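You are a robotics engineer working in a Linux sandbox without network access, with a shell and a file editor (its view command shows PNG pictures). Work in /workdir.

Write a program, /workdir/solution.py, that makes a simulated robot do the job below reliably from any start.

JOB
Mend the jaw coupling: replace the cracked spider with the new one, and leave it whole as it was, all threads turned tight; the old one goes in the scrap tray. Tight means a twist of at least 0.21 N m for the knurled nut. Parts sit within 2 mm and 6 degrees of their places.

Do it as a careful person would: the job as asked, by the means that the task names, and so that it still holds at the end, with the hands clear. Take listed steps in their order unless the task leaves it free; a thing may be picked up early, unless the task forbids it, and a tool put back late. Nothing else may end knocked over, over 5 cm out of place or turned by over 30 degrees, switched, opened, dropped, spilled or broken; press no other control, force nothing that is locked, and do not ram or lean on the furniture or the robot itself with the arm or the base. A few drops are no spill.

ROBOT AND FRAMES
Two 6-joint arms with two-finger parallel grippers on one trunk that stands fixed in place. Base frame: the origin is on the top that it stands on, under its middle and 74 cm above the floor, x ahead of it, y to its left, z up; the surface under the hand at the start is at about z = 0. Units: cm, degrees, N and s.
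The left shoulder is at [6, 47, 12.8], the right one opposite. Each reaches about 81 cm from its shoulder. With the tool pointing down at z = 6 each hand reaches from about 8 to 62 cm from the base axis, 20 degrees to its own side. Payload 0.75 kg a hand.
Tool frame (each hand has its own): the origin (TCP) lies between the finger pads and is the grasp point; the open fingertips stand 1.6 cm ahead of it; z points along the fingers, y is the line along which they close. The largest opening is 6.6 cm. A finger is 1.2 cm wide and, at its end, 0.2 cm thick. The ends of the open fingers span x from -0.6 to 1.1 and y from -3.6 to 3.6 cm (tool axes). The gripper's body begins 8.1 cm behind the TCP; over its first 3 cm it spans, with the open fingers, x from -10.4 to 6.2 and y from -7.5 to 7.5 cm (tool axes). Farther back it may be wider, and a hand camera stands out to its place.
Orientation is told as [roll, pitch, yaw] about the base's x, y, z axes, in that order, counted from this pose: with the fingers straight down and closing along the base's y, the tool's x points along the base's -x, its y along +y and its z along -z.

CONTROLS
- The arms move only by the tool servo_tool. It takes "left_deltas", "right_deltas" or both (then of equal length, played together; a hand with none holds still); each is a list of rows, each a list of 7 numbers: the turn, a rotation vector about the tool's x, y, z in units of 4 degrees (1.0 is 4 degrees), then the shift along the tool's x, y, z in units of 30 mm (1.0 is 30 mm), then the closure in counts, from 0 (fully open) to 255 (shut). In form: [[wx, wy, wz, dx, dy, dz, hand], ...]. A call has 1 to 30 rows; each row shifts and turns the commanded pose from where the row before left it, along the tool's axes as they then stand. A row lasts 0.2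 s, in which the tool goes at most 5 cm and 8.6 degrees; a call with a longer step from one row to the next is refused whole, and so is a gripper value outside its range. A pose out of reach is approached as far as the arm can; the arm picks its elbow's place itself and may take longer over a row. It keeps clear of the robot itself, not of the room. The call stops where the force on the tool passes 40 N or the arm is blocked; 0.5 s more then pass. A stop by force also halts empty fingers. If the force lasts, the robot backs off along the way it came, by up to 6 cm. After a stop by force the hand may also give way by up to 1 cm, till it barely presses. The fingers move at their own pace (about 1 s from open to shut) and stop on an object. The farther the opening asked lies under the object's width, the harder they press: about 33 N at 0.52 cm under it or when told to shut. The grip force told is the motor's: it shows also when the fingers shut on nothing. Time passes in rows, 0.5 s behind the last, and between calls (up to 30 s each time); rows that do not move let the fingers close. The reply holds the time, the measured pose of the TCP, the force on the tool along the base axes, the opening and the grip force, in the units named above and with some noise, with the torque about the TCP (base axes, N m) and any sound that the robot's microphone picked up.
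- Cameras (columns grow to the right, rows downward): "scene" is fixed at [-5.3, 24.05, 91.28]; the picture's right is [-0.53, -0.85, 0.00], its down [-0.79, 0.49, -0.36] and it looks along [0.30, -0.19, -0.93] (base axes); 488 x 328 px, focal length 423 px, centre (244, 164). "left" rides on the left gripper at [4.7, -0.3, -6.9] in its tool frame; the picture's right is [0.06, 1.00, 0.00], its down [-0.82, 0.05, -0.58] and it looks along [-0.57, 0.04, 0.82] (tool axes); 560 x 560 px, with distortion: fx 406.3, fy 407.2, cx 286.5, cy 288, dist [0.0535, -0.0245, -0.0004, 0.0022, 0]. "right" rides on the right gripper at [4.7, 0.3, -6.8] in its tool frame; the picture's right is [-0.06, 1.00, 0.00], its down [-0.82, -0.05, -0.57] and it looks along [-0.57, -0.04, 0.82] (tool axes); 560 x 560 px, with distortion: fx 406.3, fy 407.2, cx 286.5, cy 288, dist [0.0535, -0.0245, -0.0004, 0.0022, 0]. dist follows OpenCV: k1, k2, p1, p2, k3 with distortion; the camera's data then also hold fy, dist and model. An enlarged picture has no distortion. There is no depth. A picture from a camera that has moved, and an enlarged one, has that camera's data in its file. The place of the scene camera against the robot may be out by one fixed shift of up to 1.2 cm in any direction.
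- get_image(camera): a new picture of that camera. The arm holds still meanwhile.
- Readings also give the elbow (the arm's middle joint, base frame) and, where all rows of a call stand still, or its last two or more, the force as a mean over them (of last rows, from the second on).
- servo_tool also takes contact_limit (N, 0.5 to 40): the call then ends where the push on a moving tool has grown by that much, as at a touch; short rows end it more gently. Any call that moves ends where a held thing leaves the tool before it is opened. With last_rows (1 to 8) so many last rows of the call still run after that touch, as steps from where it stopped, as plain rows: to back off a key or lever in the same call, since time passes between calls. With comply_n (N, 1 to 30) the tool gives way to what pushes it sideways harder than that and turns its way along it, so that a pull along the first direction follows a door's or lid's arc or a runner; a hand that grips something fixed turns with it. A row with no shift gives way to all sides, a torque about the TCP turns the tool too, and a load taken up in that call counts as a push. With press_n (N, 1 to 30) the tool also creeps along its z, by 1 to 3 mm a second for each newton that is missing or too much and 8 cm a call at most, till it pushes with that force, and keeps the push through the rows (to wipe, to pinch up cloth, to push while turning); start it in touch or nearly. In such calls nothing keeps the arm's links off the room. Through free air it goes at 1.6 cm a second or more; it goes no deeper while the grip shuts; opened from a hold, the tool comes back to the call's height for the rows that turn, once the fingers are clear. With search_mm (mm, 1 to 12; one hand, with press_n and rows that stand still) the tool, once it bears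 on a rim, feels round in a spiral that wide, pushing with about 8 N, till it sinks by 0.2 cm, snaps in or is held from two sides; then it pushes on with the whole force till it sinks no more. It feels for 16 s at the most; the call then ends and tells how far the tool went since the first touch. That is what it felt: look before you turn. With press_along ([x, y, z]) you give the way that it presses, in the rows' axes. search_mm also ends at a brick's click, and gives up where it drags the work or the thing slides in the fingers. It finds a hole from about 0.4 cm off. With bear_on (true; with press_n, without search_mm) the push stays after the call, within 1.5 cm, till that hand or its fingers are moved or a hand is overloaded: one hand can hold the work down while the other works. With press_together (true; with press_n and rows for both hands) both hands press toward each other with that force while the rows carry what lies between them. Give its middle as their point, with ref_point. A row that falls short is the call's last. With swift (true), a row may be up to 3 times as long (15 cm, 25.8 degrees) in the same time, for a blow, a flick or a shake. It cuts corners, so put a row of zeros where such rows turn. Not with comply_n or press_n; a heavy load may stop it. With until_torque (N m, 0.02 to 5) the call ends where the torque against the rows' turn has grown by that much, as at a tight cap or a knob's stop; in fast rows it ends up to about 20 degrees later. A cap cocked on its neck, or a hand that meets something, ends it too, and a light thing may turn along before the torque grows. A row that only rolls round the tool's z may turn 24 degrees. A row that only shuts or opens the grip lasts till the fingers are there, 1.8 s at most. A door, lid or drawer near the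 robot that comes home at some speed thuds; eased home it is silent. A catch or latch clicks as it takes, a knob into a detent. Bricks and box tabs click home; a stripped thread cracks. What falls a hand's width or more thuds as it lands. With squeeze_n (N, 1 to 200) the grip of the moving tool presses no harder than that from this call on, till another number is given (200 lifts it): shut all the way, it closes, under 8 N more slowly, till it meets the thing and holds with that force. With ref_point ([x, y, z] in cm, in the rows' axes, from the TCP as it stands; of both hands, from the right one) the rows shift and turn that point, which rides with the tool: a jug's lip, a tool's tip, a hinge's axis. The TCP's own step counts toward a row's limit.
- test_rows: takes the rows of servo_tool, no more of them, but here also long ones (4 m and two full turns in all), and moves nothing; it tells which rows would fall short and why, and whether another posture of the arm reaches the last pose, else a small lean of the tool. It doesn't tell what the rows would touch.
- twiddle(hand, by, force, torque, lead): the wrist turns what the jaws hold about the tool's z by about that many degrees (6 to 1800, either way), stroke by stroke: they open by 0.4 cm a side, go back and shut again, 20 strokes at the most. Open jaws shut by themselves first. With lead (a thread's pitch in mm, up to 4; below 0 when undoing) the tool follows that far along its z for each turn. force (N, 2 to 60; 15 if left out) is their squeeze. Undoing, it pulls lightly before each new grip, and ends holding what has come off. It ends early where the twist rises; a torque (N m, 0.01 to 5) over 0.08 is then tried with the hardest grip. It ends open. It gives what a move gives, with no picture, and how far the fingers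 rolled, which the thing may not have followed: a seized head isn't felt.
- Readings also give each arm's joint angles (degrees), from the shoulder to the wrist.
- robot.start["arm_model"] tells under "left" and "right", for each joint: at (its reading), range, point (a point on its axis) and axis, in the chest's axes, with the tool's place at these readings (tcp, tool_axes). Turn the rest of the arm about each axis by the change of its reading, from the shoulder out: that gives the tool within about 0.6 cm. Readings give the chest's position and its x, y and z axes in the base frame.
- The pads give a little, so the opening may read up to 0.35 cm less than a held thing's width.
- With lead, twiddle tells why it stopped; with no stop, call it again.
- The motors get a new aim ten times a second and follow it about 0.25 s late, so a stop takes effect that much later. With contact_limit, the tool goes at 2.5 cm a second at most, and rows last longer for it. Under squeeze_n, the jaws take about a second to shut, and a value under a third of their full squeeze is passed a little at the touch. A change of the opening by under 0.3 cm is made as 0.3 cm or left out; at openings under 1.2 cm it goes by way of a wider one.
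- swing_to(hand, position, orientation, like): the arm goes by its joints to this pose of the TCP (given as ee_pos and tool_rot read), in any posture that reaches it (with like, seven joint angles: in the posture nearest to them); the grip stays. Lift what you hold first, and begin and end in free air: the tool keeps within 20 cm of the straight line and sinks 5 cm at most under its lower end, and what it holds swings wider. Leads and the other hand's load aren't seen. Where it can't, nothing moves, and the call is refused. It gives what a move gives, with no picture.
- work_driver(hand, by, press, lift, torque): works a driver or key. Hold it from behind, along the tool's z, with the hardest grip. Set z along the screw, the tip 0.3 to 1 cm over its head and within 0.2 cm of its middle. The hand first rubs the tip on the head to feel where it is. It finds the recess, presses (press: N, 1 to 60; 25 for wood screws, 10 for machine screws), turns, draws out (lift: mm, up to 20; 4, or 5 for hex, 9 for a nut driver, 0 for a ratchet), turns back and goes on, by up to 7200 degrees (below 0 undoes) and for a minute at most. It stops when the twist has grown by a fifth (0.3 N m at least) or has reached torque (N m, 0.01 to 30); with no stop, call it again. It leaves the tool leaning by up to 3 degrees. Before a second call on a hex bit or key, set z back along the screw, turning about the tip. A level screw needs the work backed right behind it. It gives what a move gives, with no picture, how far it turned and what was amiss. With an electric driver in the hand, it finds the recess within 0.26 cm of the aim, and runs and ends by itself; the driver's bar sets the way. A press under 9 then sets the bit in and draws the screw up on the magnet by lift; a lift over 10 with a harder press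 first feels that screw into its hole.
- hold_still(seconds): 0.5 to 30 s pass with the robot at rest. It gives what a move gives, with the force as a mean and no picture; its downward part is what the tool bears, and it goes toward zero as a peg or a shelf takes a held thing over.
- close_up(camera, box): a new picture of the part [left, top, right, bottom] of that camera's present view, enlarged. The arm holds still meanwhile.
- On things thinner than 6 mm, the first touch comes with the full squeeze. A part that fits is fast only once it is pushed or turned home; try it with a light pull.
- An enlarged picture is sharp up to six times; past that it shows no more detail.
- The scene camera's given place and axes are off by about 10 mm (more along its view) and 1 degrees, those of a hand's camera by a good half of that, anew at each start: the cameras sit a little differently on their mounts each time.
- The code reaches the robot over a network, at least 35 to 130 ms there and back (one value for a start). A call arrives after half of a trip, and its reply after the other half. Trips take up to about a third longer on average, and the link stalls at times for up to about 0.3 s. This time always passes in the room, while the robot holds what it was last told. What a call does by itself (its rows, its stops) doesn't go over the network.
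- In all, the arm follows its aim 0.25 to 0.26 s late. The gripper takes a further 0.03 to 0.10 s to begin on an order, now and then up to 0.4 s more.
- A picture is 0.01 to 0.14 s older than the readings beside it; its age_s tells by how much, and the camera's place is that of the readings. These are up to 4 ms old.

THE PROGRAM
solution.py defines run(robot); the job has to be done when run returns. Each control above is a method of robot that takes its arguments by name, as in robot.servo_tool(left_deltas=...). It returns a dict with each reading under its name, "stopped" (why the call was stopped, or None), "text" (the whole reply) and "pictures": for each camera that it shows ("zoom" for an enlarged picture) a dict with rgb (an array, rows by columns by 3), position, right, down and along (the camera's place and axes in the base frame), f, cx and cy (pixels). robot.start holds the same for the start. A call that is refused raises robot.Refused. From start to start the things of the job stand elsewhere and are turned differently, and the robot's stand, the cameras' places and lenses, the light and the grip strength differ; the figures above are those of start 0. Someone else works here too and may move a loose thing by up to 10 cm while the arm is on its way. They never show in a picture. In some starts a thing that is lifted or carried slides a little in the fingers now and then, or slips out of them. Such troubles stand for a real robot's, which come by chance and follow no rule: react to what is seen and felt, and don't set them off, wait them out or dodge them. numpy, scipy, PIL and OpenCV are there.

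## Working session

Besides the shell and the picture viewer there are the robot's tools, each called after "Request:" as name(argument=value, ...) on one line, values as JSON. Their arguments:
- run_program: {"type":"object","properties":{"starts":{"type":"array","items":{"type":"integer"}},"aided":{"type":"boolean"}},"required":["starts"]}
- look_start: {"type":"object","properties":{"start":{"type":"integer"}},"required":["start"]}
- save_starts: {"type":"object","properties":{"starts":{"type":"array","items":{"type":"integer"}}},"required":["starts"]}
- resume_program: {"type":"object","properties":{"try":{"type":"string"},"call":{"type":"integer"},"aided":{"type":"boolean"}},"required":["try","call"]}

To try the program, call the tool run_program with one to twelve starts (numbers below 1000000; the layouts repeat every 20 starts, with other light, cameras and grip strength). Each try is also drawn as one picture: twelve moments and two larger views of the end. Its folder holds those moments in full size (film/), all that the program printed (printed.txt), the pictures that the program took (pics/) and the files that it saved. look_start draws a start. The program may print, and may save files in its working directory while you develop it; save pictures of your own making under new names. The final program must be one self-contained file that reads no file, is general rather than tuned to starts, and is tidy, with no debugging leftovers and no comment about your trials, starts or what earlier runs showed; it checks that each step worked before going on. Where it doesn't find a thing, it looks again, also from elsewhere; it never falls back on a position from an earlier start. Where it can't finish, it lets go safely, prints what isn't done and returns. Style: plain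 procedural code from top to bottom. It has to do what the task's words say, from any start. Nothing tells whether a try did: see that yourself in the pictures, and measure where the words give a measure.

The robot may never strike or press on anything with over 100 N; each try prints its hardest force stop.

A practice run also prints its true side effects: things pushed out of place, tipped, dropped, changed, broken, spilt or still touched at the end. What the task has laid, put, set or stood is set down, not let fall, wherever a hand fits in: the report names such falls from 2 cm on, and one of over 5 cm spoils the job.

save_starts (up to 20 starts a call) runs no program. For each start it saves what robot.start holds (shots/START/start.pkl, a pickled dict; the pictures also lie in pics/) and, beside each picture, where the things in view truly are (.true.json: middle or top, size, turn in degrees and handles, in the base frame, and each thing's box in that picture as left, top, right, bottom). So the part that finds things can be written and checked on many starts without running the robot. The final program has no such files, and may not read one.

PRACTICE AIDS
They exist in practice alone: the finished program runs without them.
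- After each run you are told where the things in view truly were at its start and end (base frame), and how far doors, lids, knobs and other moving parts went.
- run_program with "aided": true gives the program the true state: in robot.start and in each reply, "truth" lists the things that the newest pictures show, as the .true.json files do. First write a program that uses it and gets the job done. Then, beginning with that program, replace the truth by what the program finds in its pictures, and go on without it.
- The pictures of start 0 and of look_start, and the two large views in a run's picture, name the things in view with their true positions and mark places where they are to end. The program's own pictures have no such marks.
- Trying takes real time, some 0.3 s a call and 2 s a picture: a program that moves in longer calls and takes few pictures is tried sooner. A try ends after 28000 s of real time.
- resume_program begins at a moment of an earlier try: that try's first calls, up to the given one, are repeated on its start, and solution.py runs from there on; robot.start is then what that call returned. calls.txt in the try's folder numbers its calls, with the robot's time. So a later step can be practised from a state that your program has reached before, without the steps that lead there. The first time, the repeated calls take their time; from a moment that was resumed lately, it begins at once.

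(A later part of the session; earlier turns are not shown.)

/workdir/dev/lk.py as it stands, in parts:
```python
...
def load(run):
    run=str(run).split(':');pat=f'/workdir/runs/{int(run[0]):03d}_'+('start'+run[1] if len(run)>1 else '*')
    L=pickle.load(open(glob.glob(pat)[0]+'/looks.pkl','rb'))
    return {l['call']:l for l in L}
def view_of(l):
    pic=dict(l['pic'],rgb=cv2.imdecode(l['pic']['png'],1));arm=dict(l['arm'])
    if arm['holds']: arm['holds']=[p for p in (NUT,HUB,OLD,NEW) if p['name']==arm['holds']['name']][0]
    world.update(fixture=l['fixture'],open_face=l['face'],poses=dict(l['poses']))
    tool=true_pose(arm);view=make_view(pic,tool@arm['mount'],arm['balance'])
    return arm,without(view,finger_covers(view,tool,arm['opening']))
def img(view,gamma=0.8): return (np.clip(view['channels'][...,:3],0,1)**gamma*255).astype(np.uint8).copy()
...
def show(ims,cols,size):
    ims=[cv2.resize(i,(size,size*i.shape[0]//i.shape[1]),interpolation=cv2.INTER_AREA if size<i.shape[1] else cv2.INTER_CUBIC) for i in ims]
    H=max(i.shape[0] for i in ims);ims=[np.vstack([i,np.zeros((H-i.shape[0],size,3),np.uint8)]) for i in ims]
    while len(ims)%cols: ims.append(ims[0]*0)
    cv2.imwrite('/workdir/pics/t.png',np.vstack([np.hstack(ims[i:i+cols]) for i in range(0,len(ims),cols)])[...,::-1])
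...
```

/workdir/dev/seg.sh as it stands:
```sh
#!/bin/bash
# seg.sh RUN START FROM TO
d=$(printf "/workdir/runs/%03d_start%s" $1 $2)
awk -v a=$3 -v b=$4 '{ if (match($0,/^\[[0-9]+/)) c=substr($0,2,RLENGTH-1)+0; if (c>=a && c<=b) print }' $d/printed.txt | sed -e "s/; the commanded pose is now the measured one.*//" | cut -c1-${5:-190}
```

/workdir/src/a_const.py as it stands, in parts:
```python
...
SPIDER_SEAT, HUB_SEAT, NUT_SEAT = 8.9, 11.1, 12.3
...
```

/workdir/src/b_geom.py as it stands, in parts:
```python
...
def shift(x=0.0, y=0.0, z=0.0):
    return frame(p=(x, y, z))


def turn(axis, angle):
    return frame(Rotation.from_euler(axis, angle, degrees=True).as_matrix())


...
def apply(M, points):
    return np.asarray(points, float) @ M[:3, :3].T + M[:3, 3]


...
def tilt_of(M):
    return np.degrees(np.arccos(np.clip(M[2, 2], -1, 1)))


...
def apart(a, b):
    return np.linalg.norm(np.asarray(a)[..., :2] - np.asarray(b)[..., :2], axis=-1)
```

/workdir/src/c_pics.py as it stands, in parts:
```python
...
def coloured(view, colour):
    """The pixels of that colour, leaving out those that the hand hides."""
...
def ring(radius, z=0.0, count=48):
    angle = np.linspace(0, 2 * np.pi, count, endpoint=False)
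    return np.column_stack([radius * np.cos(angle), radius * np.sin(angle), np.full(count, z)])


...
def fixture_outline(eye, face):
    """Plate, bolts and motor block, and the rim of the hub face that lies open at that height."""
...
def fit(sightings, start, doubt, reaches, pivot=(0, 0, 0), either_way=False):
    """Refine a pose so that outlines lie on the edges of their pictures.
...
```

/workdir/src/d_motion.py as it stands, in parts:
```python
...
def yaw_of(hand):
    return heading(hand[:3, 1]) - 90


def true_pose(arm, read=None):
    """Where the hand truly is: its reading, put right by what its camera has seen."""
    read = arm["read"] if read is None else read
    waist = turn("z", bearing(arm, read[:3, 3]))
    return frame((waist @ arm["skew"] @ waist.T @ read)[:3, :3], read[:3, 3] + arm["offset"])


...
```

View /workdir/pics/t.png

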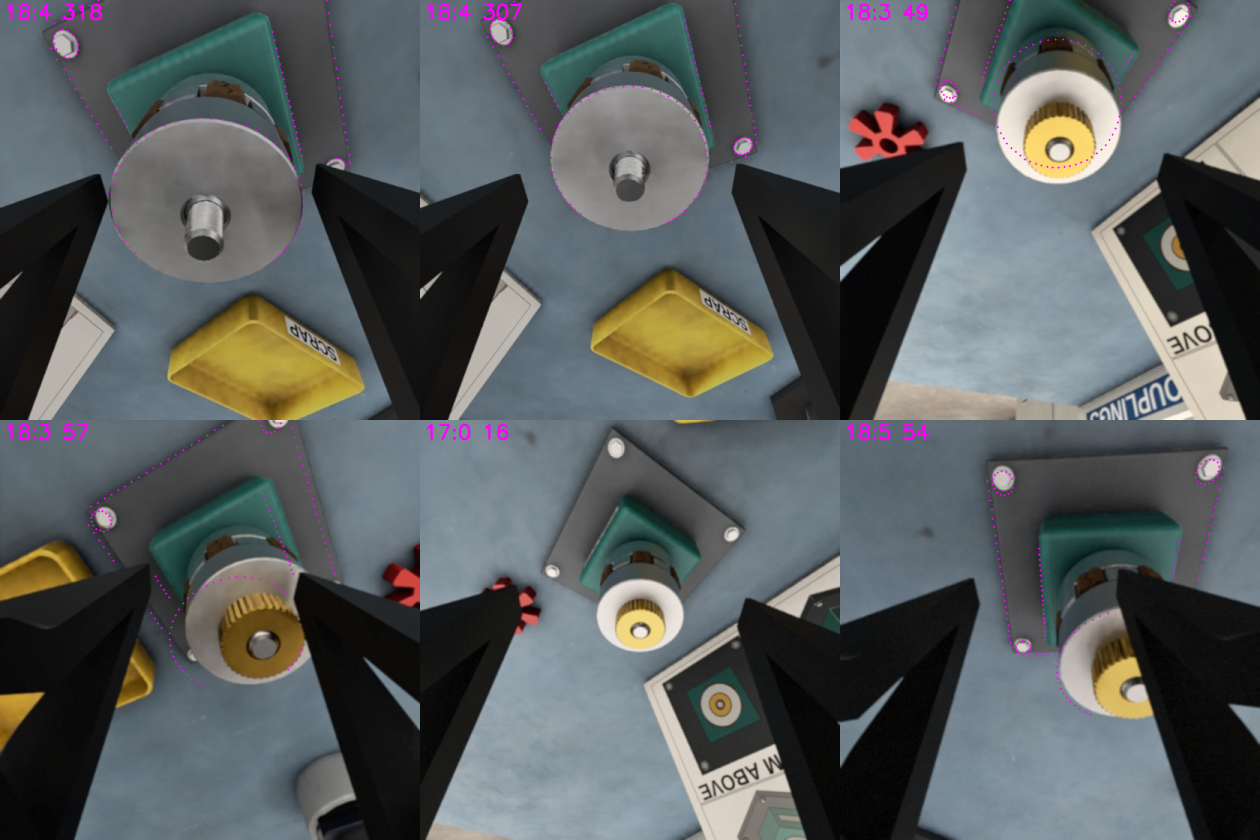

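```bash
cd /workdir && cat > dev/yaws.py <<'E'
exec(open('dev/lk.py').read().split("if __name__")[0])
import os
for d in sorted(glob.glob(f'runs/{int(sys.argv[1]):03d}_*')):
    L=pickle.load(open(d+'/looks.pkl','rb'));last=None;out=[]
    for l in L:
        t=[t for t in l['truth'] or [] if t['name']=='upper coupling hub']
        if t and abs(t[0]['centre'][2]-9.4)<0.15 and t[0]['yaw']!=last:
            n=[t for t in l['truth'] if t['name']=='knurled nut']
            last=t[0]['yaw'];out.append(f"{l['call']}:{last:.0f}(n{n[0]['centre'][2] if n else '-'} z{true_pose(l['arm'])[2,3]:.1f})")
    print(os.path.basename(d),' '.join(out))
E
python dev/yaws.py 18
```

```text
018_start1 16:-90(n11.7 z20.7) 433:-89(n0.6 z11.1) 528:-88(n12.1 z12.8) 558:-86(n11.8 z12.8)
018_start10 16:-90(n11.7 z20.5) 398:28(n0.6 z11.0) 531:34(n11.8 z12.7)
018_start11 16:-90(n11.7 z20.2) 176:-88(n0.6 z19.5) 394:-91(n0.6 z11.3)
018_start12 16:-90(n11.7 z20.7) 393:-91(n0.6 z10.9) 492:-85(n12.0 z12.7)
018_start18 16:-90(n11.7 z20.5) 95:-95(n12.1 z12.7) 465:-92(n0.6 z11.4)
018_start2 16:-90(n11.7 z20.5) 61:-95(n11.8 z12.8) 469:-91(n0.6 z11.2) 570:-87(n12.0 z12.8)
018_start3 16:-90(n11.7 z20.5) 421:-87(n0.6 z11.3) 521:-85(n12.0 z12.8)
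018_start4 16:-90(n11.7 z20.5) 74:-95(n12.0 z12.7)
018_start5 16:-90(n11.7 z20.3) 565:-85(n12.0 z12.8)
018_start6 16:-90(n11.7 z20.5)
018_start7 16:-90(n11.7 z28.3) 440:-89(n0.6 z11.0) 540:-85(n11.9 z12.8)
018_start9 16:-90(n11.7 z20.4) 382:-91(n0.6 z11.1) 469:-90(n12.0 z12.8)
```

```bash
cd /workdir && cat > dev/mkmeet.py <<'E'
exec(open('dev/lk.py').read().split("if __name__")[0])
import os
S=[]
for d in sorted(glob.glob('runs/01[7-9]_*')+glob.glob('runs/0[2-9]?_*')):
    if not os.path.exists(d+'/looks.pkl'): continue
    L=pickle.load(open(d+'/looks.pkl','rb'))
    for l in L:
        if l['call']<40 and 19<l['arm']['read'][2,3]<21.5 and not l['arm']['offset'].any():
            l['run']=os.path.basename(d);S.append(l)
pickle.dump(S,open('dev/meetset.pkl','wb'));print(len(S))
E
python dev/mkmeet.py; rm -f pics/t.png; python - <<'E'
exec(open('dev/lk.py').read().split("if __name__")[0])
S=pickle.load(open('dev/meetset.pkl','rb'));ims=[]
for l in S:
    if (l['run'],l['call']) in (('018_start18',16),('018_start2',21),('018_start3',16),('018_start4',21),('018_start9',21),('017_start0',16)):
        arm,v=view_of(l);im=img(v);m=coloured(v,'green');im[m>0]=(0,255,0)
        m=coloured(v,'brass');im[m>0]=(255,0,0)
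        cv2.putText(im,f"{l['run']} {l['call']}",(5,25),0,0.9,(255,0,255),2);ims.append(im)
show(ims,3,400)
E
```

```text
34
```

View /workdir/pics/t.png

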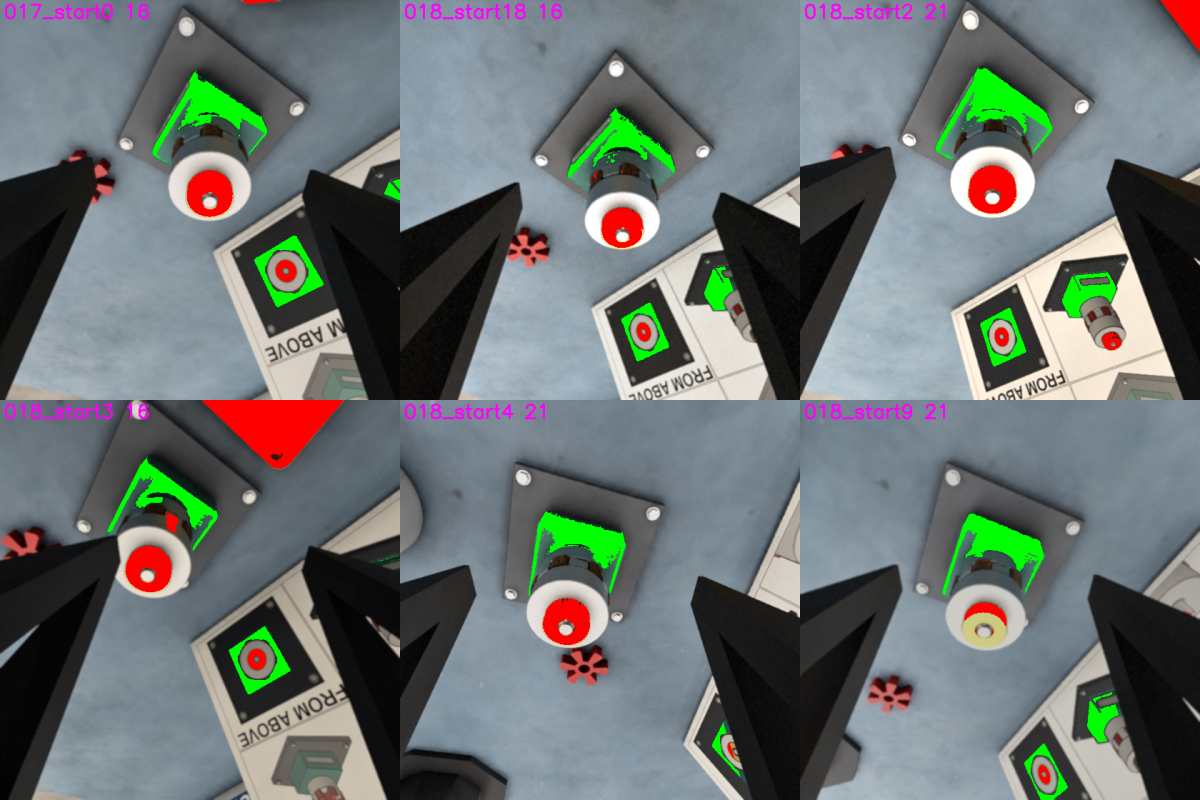

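```bash
cd /workdir && cat > dev/tmeet.py <<'E'
exec(open('dev/lk.py').read().split("if __name__")[0])
S=pickle.load(open('dev/meetset.pkl','rb'))
def grid(M,spacing,rings):
    yield M
    for k in range(1,rings+1):
        for p in ring(k*spacing,0,6*k): yield shift(*p)@M
for l in S:
    arm,v=view_of(l)
    yaw=yaw_of(arm['read']);g=apply(shift(*arm['read'][:2,3])@turn('z',yaw),[5,0,0]);guess=shift(g[0],g[1])
    t=time.time();res=[]
    for i,s in enumerate(grid(guess,1.0,5)):
        M,q=fit([(v,lambda e:fixture_outline(e,HUB_SEAT))],s,(4,6,1.5),(16,16,8,8,4,2.5,2),(0,0,HUB_SEAT))
        res.append((q,i,M))
    qs=np.array([r[0] for r in res]);b=max(res,key=lambda r:r[0])
    d=np.array([np.linalg.norm(apply(r[2],[0,0,11])-apply(b[2],[0,0,11])) for r in res])
    print(l['run'],l['call'],f"best {b[0]:.2f} first>0.8 {np.argmax(qs>0.8)} n>0.8 {(qs>0.8).sum()} worst d among>0.8 {d[qs>0.8].max(initial=0):.2f} best wrong {qs[d>0.5].max(initial=0):.2f} off {apart(apply(b[2],[0,0,11]),g):.1f} tilt {tilt_of(b[2]):.1f} t {time.time()-t:.1f}")
E
python dev/tmeet.py
```

```text
017_start0 16 best 0.97 first>0.8 0 n>0.8 3 worst d among>0.8 0.00 best wrong 0.58 off 0.8 tilt 2.1 t 1.1
017_start0 21 best 0.96 first>0.8 0 n>0.8 4 worst d among>0.8 0.00 best wrong 0.53 off 0.8 tilt 1.3 t 1.2
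017_start1 16 best 1.00 first>0.8 42 n>0.8 5 worst d among>0.8 0.00 best wrong 0.42 off 4.7 tilt 1.7 t 1.0
017_start1 21 best 0.97 first>0.8 0 n>0.8 7 worst d among>0.8 0.00 best wrong 0.53 off 1.1 tilt 1.0 t 1.2
017_start8 16 best 1.00 first>0.8 21 n>0.8 7 worst d among>0.8 0.00 best wrong 0.51 off 4.2 tilt 2.5 t 1.1
017_start8 21 best 0.98 first>0.8 4 n>0.8 4 worst d among>0.8 0.00 best wrong 0.44 off 1.4 tilt 5.3 t 1.1
018_start1 16 best 0.97 first>0.8 42 n>0.8 4 worst d among>0.8 0.00 best wrong 0.40 off 4.8 tilt 1.6 t 1.0
018_start1 21 best 0.96 first>0.8 0 n>0.8 6 worst d among>0.8 0.00 best wrong 0.45 off 1.0 tilt 0.9 t 1.2
018_start10 16 best 0.95 first>0.8 0 n>0.8 5 worst d among>0.8 0.00 best wrong 0.43 off 0.4 tilt 3.4 t 1.2
018_start10 21 best 0.79 first>0.8 0 n>0.8 0 worst d among>0.8 0.00 best wrong 0.41 off 1.8 tilt 1.3 t 1.1
018_start11 16 best 0.92 first>0.8 1 n>0.8 4 worst d among>0.8 0.00 best wrong 0.41 off 2.0 tilt 1.8 t 1.1
018_start11 21 best 0.96 first>0.8 56 n>0.8 6 worst d among>0.8 0.01 best wrong 0.42 off 4.8 tilt 1.3 t 1.1
018_start12 16 best 0.76 first>0.8 0 n>0.8 0 worst d among>0.8 0.00 best wrong 0.42 off 2.8 tilt 2.9 t 1.2
018_start12 21 best 0.85 first>0.8 0 n>0.8 6 worst d among>0.8 0.00 best wrong 0.34 off 0.9 tilt 1.6 t 1.1
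018_start18 16 best 1.00 first>0.8 7 n>0.8 5 worst d among>0.8 0.00 best wrong 0.42 off 2.5 tilt 3.2 t 1.1
018_start18 18 best 0.99 first>0.8 16 n>0.8 4 worst d among>0.8 0.00 best wrong 0.51 off 2.3 tilt 3.1 t 1.1
018_start18 23 best 0.91 first>0.8 0 n>0.8 4 worst d among>0.8 0.00 best wrong 0.37 off 0.8 tilt 2.6 t 1.1
018_start2 16 best 0.91 first>0.8 1 n>0.8 3 worst d among>0.8 0.00 best wrong 0.41 off 1.8 tilt 2.0 t 1.1
018_start2 21 best 0.99 first>0.8 0 n>0.8 6 worst d among>0.8 0.00 best wrong 0.38 off 0.3 tilt 1.8 t 1.1
018_start3 16 best 0.95 first>0.8 14 n>0.8 6 worst d among>0.8 0.00 best wrong 0.63 off 3.4 tilt 1.6 t 1.2
018_start3 26 best 0.89 first>0.8 10 n>0.8 5 worst d among>0.8 0.00 best wrong 0.43 off 2.8 tilt 1.9 t 1.2
018_start3 31 best 0.97 first>0.8 0 n>0.8 7 worst d among>0.8 0.00 best wrong 0.43 off 1.1 tilt 1.6 t 1.2
018_start4 16 best 0.87 first>0.8 1 n>0.8 4 worst d among>0.8 0.01 best wrong 0.44 off 1.4 tilt 0.2 t 1.2
018_start4 21 best 0.95 first>0.8 15 n>0.8 4 worst d among>0.8 0.00 best wrong 0.52 off 2.2 tilt 3.8 t 1.2
018_start4 23 best 0.95 first>0.8 5 n>0.8 4 worst d among>0.8 0.00 best wrong 0.50 off 1.7 tilt 3.6 t 1.3
018_start5 16 best 0.81 first>0.8 9 n>0.8 6 worst d among>0.8 0.01 best wrong 0.38 off 2.8 tilt 3.7 t 1.1
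018_start5 21 best 0.93 first>0.8 15 n>0.8 6 worst d among>0.8 0.00 best wrong 0.35 off 2.3 tilt 3.5 t 1.3
018_start6 16 best 0.96 first>0.8 35 n>0.8 5 worst d among>0.8 0.00 best wrong 0.49 off 3.5 tilt 2.1 t 1.2
018_start6 21 best 0.92 first>0.8 55 n>0.8 5 worst d among>0.8 0.00 best wrong 0.53 off 4.4 tilt 1.7 t 1.2
018_start7 19 best 1.00 first>0.8 10 n>0.8 4 worst d among>0.8 0.00 best wrong 0.44 off 2.8 tilt 4.0 t 1.2
018_start7 24 best 1.00 first>0.8 6 n>0.8 5 worst d among>0.8 0.00 best wrong 0.45 off 2.4 tilt 4.3 t 1.2
018_start9 16 best 0.99 first>0.8 20 n>0.8 5 worst d among>0.8 0.00 best wrong 0.42 off 3.4 tilt 0.7 t 1.2
018_start9 21 best 0.93 first>0.8 5 n>0.8 5 worst d among>0.8 0.00 best wrong 0.42 off 1.5 tilt 2.7 t 1.2
018_start9 23 best 0.93 first>0.8 5 n>0.8 6 worst d among>0.8 0.00 best wrong 0.46 off 1.7 tilt 2.7 t 1.2
```

```bash
cd /workdir && cat runs/018_*/printed.txt | grep -o "fit_fixture -> q [0-9.]*" | awk '{printf "%.2f\n", int($4*20)/20}' | sort | uniq -c | tr '\n' ';'; echo; grep -E "fit_fixture -> q 0\.[0-7]" runs/018_*/printed.txt | awk -F'q ' '{split($2,a,"/"); if (a[1]<0.76) print}' | cut -c1-150; for n in nut "upper hub" "new spider" "cracked spider"; do echo $n; cat runs/018_*/printed.txt | grep "see_part -> $n q" | grep -v None | grep -o " q [0-9.]*" | awk '{printf "%.2f\n", int($2*20)/20}' | sort | uniq -c | tr '\n' ';' | tr -s ' '; echo; done; echo inhand; cat runs/018_*/printed.txt | grep "see_in_hand -> q" | grep -o " q [0-9.]*" | awk '{printf "%.2f\n", int($2*20)/20}' | sort | uniq -c | tr '\n' ';' | tr -s ' '
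```

```text
      2 0.35;      1 0.40;      2 0.45;      1 0.55;      2 0.60;      5 0.65;     14 0.70;     21 0.75;     74 0.80;    107 0.85;    171 0.90;    156 0.95;     46 1.00;
runs/018_start1/printed.txt:[385 461s]   fit_fixture -> q 0.69/7 [33.81 -4.4  12.56] yaw 2.1 tilt 0.2
runs/018_start10/printed.txt:[312 372s]   fit_fixture -> q 0.74/1 [23.77  3.81 12.72] yaw 1.3 tilt 0.3
runs/018_start10/printed.txt:[320 379s]   fit_fixture -> q 0.73/7 [23.55  3.69 12.55] yaw 1.4 tilt 0.1
runs/018_start10/printed.txt:[324 382s]   fit_fixture -> q 0.73/7 [23.57  3.76 12.63] yaw 1.3 tilt 0.1
runs/018_start10/printed.txt:[346 407s]   fit_fixture -> q 0.71/7 [23.55  3.81 12.55] yaw 1.3 tilt 0.3
runs/018_start11/printed.txt:[48 62s]   fit_fixture -> q 0.73/1 [33.78 -9.88 12.6 ] yaw -2.5 tilt 0.3
runs/018_start11/printed.txt:[75 106s]   fit_fixture -> q 0.73/1 [33.69 -9.97 12.61] yaw -2.3 tilt 0.0
runs/018_start11/printed.txt:[330 379s]   fit_fixture -> q 0.70/7 [33.66 -9.97 12.61] yaw -2.2 tilt 0.1
runs/018_start12/printed.txt:[215 279s]  fit_fixture -> q 0.71/7 None
runs/018_start12/printed.txt:[285 352s]   fit_fixture -> q 0.71/7 [28.11 -4.79 12.59] yaw -0.2 tilt 0.0
runs/018_start12/printed.txt:[292 357s]   fit_fixture -> q 0.68/7 [28.16 -4.62 12.59] yaw -0.3 tilt 0.2
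runs/018_start12/printed.txt:[301 363s]   fit_fixture -> q 0.69/7 [28.12 -4.85 12.61] yaw -0.4 tilt 0.0
runs/018_start12/printed.txt:[324 381s]   fit_fixture -> q 0.61/7 [28.11 -4.85 12.66] yaw -0.2 tilt 0.4
runs/018_start18/printed.txt:[16 19s]  fit_fixture -> q 0.35/84 None
runs/018_start18/printed.txt:[18 21s]  fit_fixture -> q 0.72/14 [33.71  0.53 12.12] yaw -4.8 tilt 3.5
runs/018_start18/printed.txt:[378 444s]   fit_fixture -> q 0.72/1 [33.7   0.69 12.61] yaw -4.5 tilt 0.3
runs/018_start2/printed.txt:[400 481s]   fit_fixture -> q 0.73/1 [33.66 -4.39 12.64] yaw -1.1 tilt 0.1
runs/018_start3/printed.txt:[31 43s]  fit_fixture -> q 0.59/84 [28.89  1.22 12.32] yaw -0.5 tilt 2.7
runs/018_start3/printed.txt:[49 68s]   fit_fixture -> q 0.65/7 [28.8  -0.17 12.77] yaw 0.8 tilt 1.0
runs/018_start3/printed.txt:[57 77s]   fit_fixture -> q 0.60/7 [28.7  -0.8  12.55] yaw 1.3 tilt 1.6
runs/018_start3/printed.txt:[355 440s]   fit_fixture -> q 0.74/1 [28.44  0.04 12.56] yaw 1.0 tilt 0.1
runs/018_start4/printed.txt:[21 29s]  fit_fixture -> q 0.48/84 None
runs/018_start4/printed.txt:[23 30s]  fit_fixture -> q 0.47/84 None
runs/018_start5/printed.txt:[379 447s]   fit_fixture -> q 0.72/7 [34.06 -3.95 12.71] yaw 1.9 tilt 0.2
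runs/018_start5/printed.txt:[449 511s]   fit_fixture -> q 0.75/1 [34.   -3.9  12.53] yaw 2.1 tilt 0.1
runs/018_start9/printed.txt:[21 26s]  fit_fixture -> q 0.35/84 None
runs/018_start9/printed.txt:[23 28s]  fit_fixture -> q 0.42/84 None
runs/018_start9/printed.txt:[333 388s]   fit_fixture -> q 0.69/7 [23.78 -5.02 12.67] yaw 1.1 tilt 1.4
nut
 3 0.60; 2 0.65; 10 0.70; 10 0.75; 18 0.80; 29 0.85; 60 0.90; 155 0.95; 37 1.00;
upper hub
 5 0.70; 12 0.75; 12 0.80; 31 0.85; 45 0.90; 12 0.95; 2 1.00;
new spider
 1 0.85; 2 0.90; 7 0.95; 47 1.00;
cracked spider
 2 0.75; 15 0.80; 4 0.85; 11 0.90; 16 0.95; 25 1.00;
inhand
 2 0.55; 3 0.60; 2 0.65; 20 0.70; 37 0.75; 37 0.80; 26 0.85; 35 0.90; 26 0.95; 29 1.00;
```

```bash
cd /workdir && dev/seg.sh 18 2 125 150; echo; dev/seg.sh 18 2 325 350; echo; dev/seg.sh 18 18 150 185; echo; dev/seg.sh 18 5 384 410; echo; dev/seg.sh 18 1 315 345
```

```text
[130 193s]   !! servo_tool stopped in row 1 (right hand): the held thing left the tool
[131 196s]   !! hold_still None []
Trying again: the nut slipped out of the fingers.
[132 198s] take_off CKPT
[132 198s]  hover_over nut
[134 199s]   fit_fixture -> q 0.94/1 [33.72 -4.42 12.59] yaw -1.1 tilt 0.3
[134 199s]   see_part -> nut q 0.93/2 [33.7  -4.33 12.98] yaw -1.0 tilt 0.2 TRUE [34.0, -5.0, 12.4] -153.0 0
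[134 199s]  hover_over -> right yaw 57 lean 2
[134 199s]  unscrew right
[136 202s]   settle -> n=2 [-0.11 -0.01 -0.08] [-0.3 -0.2 -0.6]
[138 204s]   climb -> True n=2 to [33.7  -4.37 13.78] at [33.7  -4.49 13.75]
[141 208s]   fit_fixture -> q 0.88/1 [33.73 -4.35 12.54] yaw -1.3 tilt 0.2
[141 208s]   see_part -> nut q 0.94/1 [33.69 -4.33 13.07] yaw -1.0 tilt 0.4 TRUE [34.0, -5.0, 12.4] -153.0 0
[143 210s]   settle -> n=2 [-0.01  0.03 -0.04] [0.1 0.2 0. ]
[145 212s]   grip_nut -> 13.07 op 2.8
[146 217s]   roll -> 300 q6 -149.6 op 2.8 T [0.01, -0.01, -0.05] F [1.8, 3.2, 0.2] at [33.58 -4.33 13.6 ]
[150 223s]  hover_over nut

[329 403s]   climb -> False n=9 to [40.76 17.71  0.41] at [40.6  17.64  2.11] part [40.58 17.67  1.6 ] yaw 44.5 tilt 0.3
[333 409s] hover_over cracked spider
[335 410s]  see_part -> cracked spider q 0.83/46 [40.08 17.64  1.97] yaw 44.5 tilt 1.8 TRUE [40.3, 17.1, 1.2] 16.0 0
[335 410s] hover_over -> left yaw -45 lean 0
[338 413s] put_on CKPT
[338 413s]  hover_over new spider
[343 422s]   see_part -> new spider q 0.95/2 [ 25.44 -15.96   1.58] yaw 31.5 tilt 0.8 TRUE [25.8, -16.7, 0.8] -57.0 0
[345 427s]   see_part -> new spider q 0.97/1 [ 25.51 -16.     1.6 ] yaw 31.5 tilt 0.0 TRUE [25.8, -16.7, 0.8] -57.0 0
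[345 427s]  hover_over -> right yaw -239 lean 2
[345 427s]  pick_up new spider
[346 430s]   settle -> n=1 [-0.11 -0.06  0.11] [-0.6  0.9  0.1]
[347 430s]   see_part -> new spider q 1.00/4 [22.03 -8.79  1.52] yaw 20.1 tilt 0.3 TRUE [22.1, -9.6, 0.8] -68.0 0
Trying again: the new spider is no longer where it was.
[349 432s] put_on CKPT
[349 432s]  hover_over new spider

[150 206s]   fit_fixture -> q 0.99/1 [33.7   0.66 12.61] yaw -4.6 tilt 0.1
[150 206s]   see_part -> nut q 0.84/1 [33.74  0.65 13.1 ] yaw -4.8 tilt 0.6 TRUE [34.0, 0.0, 12.4] -148.0 0
[150 206s]  hover_over -> left yaw -60 lean 10
[150 206s]  unscrew left
[154 210s]   settle -> n=4 [0.03 0.   0.04] [ 0.1  0.2 -0.2]
[157 213s]   climb -> True n=3 to [33.74  0.61 13.9 ] at [33.58  0.7  13.7 ]
[160 216s]   fit_fixture -> q 0.94/1 [33.89  0.43 12.77] yaw -4.9 tilt 1.3
[160 216s]   see_part -> nut q 0.96/1 [33.77  0.63 13.09] yaw -4.8 tilt 0.7 TRUE [34.0, 0.0, 12.4] -148.0 0
[165 221s]   settle -> n=5 [ 0.04 -0.02 -0.  ] [ 0.   0.  -0.1]
[167 224s]   grip_nut -> 13.09 op 2.82
[168 229s]   roll -> 300 q6 147.2 op 2.82 T [0.02, 0.04, -0.05] F [2.3, -3.3, -0.1] at [33.55  0.54 13.63]
[172 235s]  hover_over nut
[174 236s]   fit_fixture -> q 0.99/1 [33.74  0.86 12.38] yaw -4.7 tilt 1.4
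[174 236s]   see_part -> nut q 0.81/1 [33.72  0.62 13.11] yaw -4.8 tilt 0.7 TRUE [34.0, 0.0, 12.4] 152.0 0
[174 236s]  hover_over -> left yaw -60 lean 10
[174 236s]  pick_up nut
[175 238s]   settle -> n=1 [ 0.04  0.05 -0.24] [ 0.9 -0.6 -0. ]
[176 238s]   fit_fixture -> q 0.97/1 [33.75  0.57 12.58] yaw -5.0 tilt 0.1
[176 238s]   see_part -> nut q 0.81/1 [33.69  0.65 13.14] yaw -4.8 tilt 1.3 TRUE [34.0, 0.0, 12.4] 152.0 0
[179 241s]   settle -> n=3 [ 0.03 -0.07 -0.11] [0.2 0.3 0.3]
[182 244s]   climb -> True n=3 to [33.69  0.65 13.95] at [33.88  0.67 13.84]
[185 247s]   settle -> n=3 [-0.01  0.03  0.09] [-0.6 -0.   0.4]

[384 452s]   see_part -> upper hub q 0.85/1 [19.99 -1.19  3.45] yaw 13.8 tilt 0.8 TRUE [20.1, -2.4, 1.7] -79.0 0
[384 452s]  hover_over -> right yaw 73 lean 4
[384 452s]  pick_up upper hub
[387 456s]   settle -> n=3 [-0.04 -0.09  0.13] [ 0.1 -0.5 -0.1]
[388 456s]   see_part -> upper hub q 0.84/1 [20.01 -1.13  3.57] yaw 13.8 tilt 0.3 TRUE [20.1, -2.4, 1.7] -79.0 0
[388 456s]   settle -> n=0 [-0.01 -0.05  0.  ] [-0.1  0.3 -0.1]
[391 459s]   climb -> True n=3 to [20.05 -1.    3.62] at [19.99 -1.21  3.35]
[393 461s]   settle -> n=2 [0.04 0.   0.1 ] [ 0.6 -0.3  0. ]
[394 461s]   see_part -> upper hub q 0.74/2 None TRUE [20.1, -2.4, 1.7] -79.0 0
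Trying again: the upper hub is no longer where it was.
[396 464s] put_on CKPT
[396 464s]  hover_over upper hub
[398 465s]   see_part -> upper hub q 0.85/1 [20.04 -1.24  3.63] yaw 13.8 tilt 0.9 TRUE [20.1, -2.4, 1.7] -79.0 0
[398 465s]  hover_over -> right yaw 73 lean 4
[398 465s]  pick_up upper hub
[400 468s]   settle -> n=2 [-0.08  0.16  0.12] [-0.8 -0.7  0.5]
[401 468s]   see_part -> upper hub q 0.85/1 [19.99 -1.22  3.62] yaw 13.8 tilt 0.2 TRUE [20.1, -2.4, 1.7] -79.0 0
[403 469s]   settle -> n=2 [ 0.01 -0.03  0.08] [-0.4  0.3  0.6]
[406 472s]   climb -> True n=3 to [20.03 -1.09  3.66] at [19.97 -1.05  3.74]
[406 472s]   settle -> n=0 [ 0.07 -0.04 -0.08] [-0.3  0.2  0.6]
[407 472s]   see_part -> upper hub q 0.74/16 None TRUE [20.1, -2.4, 1.7] -79.0 0
Trying again: the upper hub is no longer where it was.
[409 474s] put_on CKPT
[409 474s]  hover_over upper hub

[315 387s]   see_part -> new spider q 0.97/1 [ 19.49 -19.8    1.66] yaw 23.8 tilt 0.5 TRUE [19.8, -20.6, 0.8] 111.0 0
[315 387s]  hover_over -> right yaw 54 lean 2
[315 387s]  pick_up new spider
[316 389s]   settle -> n=1 [-0.08  0.03  0.13] [ 0.4  0.3 -0. ]
[317 389s]   see_part -> new spider q 1.00/1 [ 19.51 -19.86   1.6 ] yaw 23.7 tilt 0.5 TRUE [19.8, -20.6, 0.8] 111.0 0
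[317 389s]   settle -> n=0 [-0.1   0.01  0.  ] [ 0.4  0.1 -0.2]
[320 392s]   climb -> True n=3 to [ 19.61 -19.73   2.07] at [ 19.53 -19.74   2.07]
[320 392s]   settle -> n=0 [0.08 0.01 0.  ] [ 0.2  0.3 -0.1]
[321 392s]   see_part -> new spider q 1.00/1 [ 19.54 -19.81   1.61] yaw 23.8 tilt 0.4 TRUE [19.8, -20.6, 0.8] 111.0 0
[325 398s]  pick_up -> opening 5.24
[325 398s]  put_on_shaft CKPT
[327 402s]   !! servo_tool stopped in row 5 (right hand): the held thing left the tool
[328 405s]   !! hold_still None []
Trying again: the new spider slipped out of the fingers.
[329 406s] put_on CKPT
[329 406s]  hover_over new spider
[332 410s]   see_part -> new spider q 1.00/4 [ 17.74 -13.29   1.49] yaw 136.7 tilt 0.6 TRUE [18.0, -13.8, 0.8] -16.0 180
[335 413s]   see_part -> new spider q 1.00/1 [ 17.54 -13.     1.56] yaw 136.7 tilt 0.6 TRUE [18.0, -13.8, 0.8] -16.0 180
[335 413s]  hover_over -> right yaw 47 lean 2
[335 413s]  pick_up new spider
[338 417s]   settle -> n=3 [0.03 0.09 0.13] [-0.1  0.6  0.1]
[339 417s]   see_part -> new spider q 1.00/1 [ 17.61 -12.93   1.59] yaw 136.7 tilt 0.5 TRUE [18.0, -13.8, 0.8] -16.0 180
[340 418s]   settle -> n=1 [ 0.01 -0.03 -0.03] [0.1 0.6 0.2]
[343 421s]   climb -> True n=3 to [ 17.73 -12.82   2.06] at [ 17.73 -12.85   2.14]
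[343 421s]   settle -> n=0 [ 0.    0.03 -0.08] [0.2 0.6 0.2]
[344 421s]   see_part -> new spider q 1.00/1 [ 17.64 -12.95   1.58] yaw 136.8 tilt 0.5 TRUE [18.0, -13.8, 0.8] -16.0 180
```

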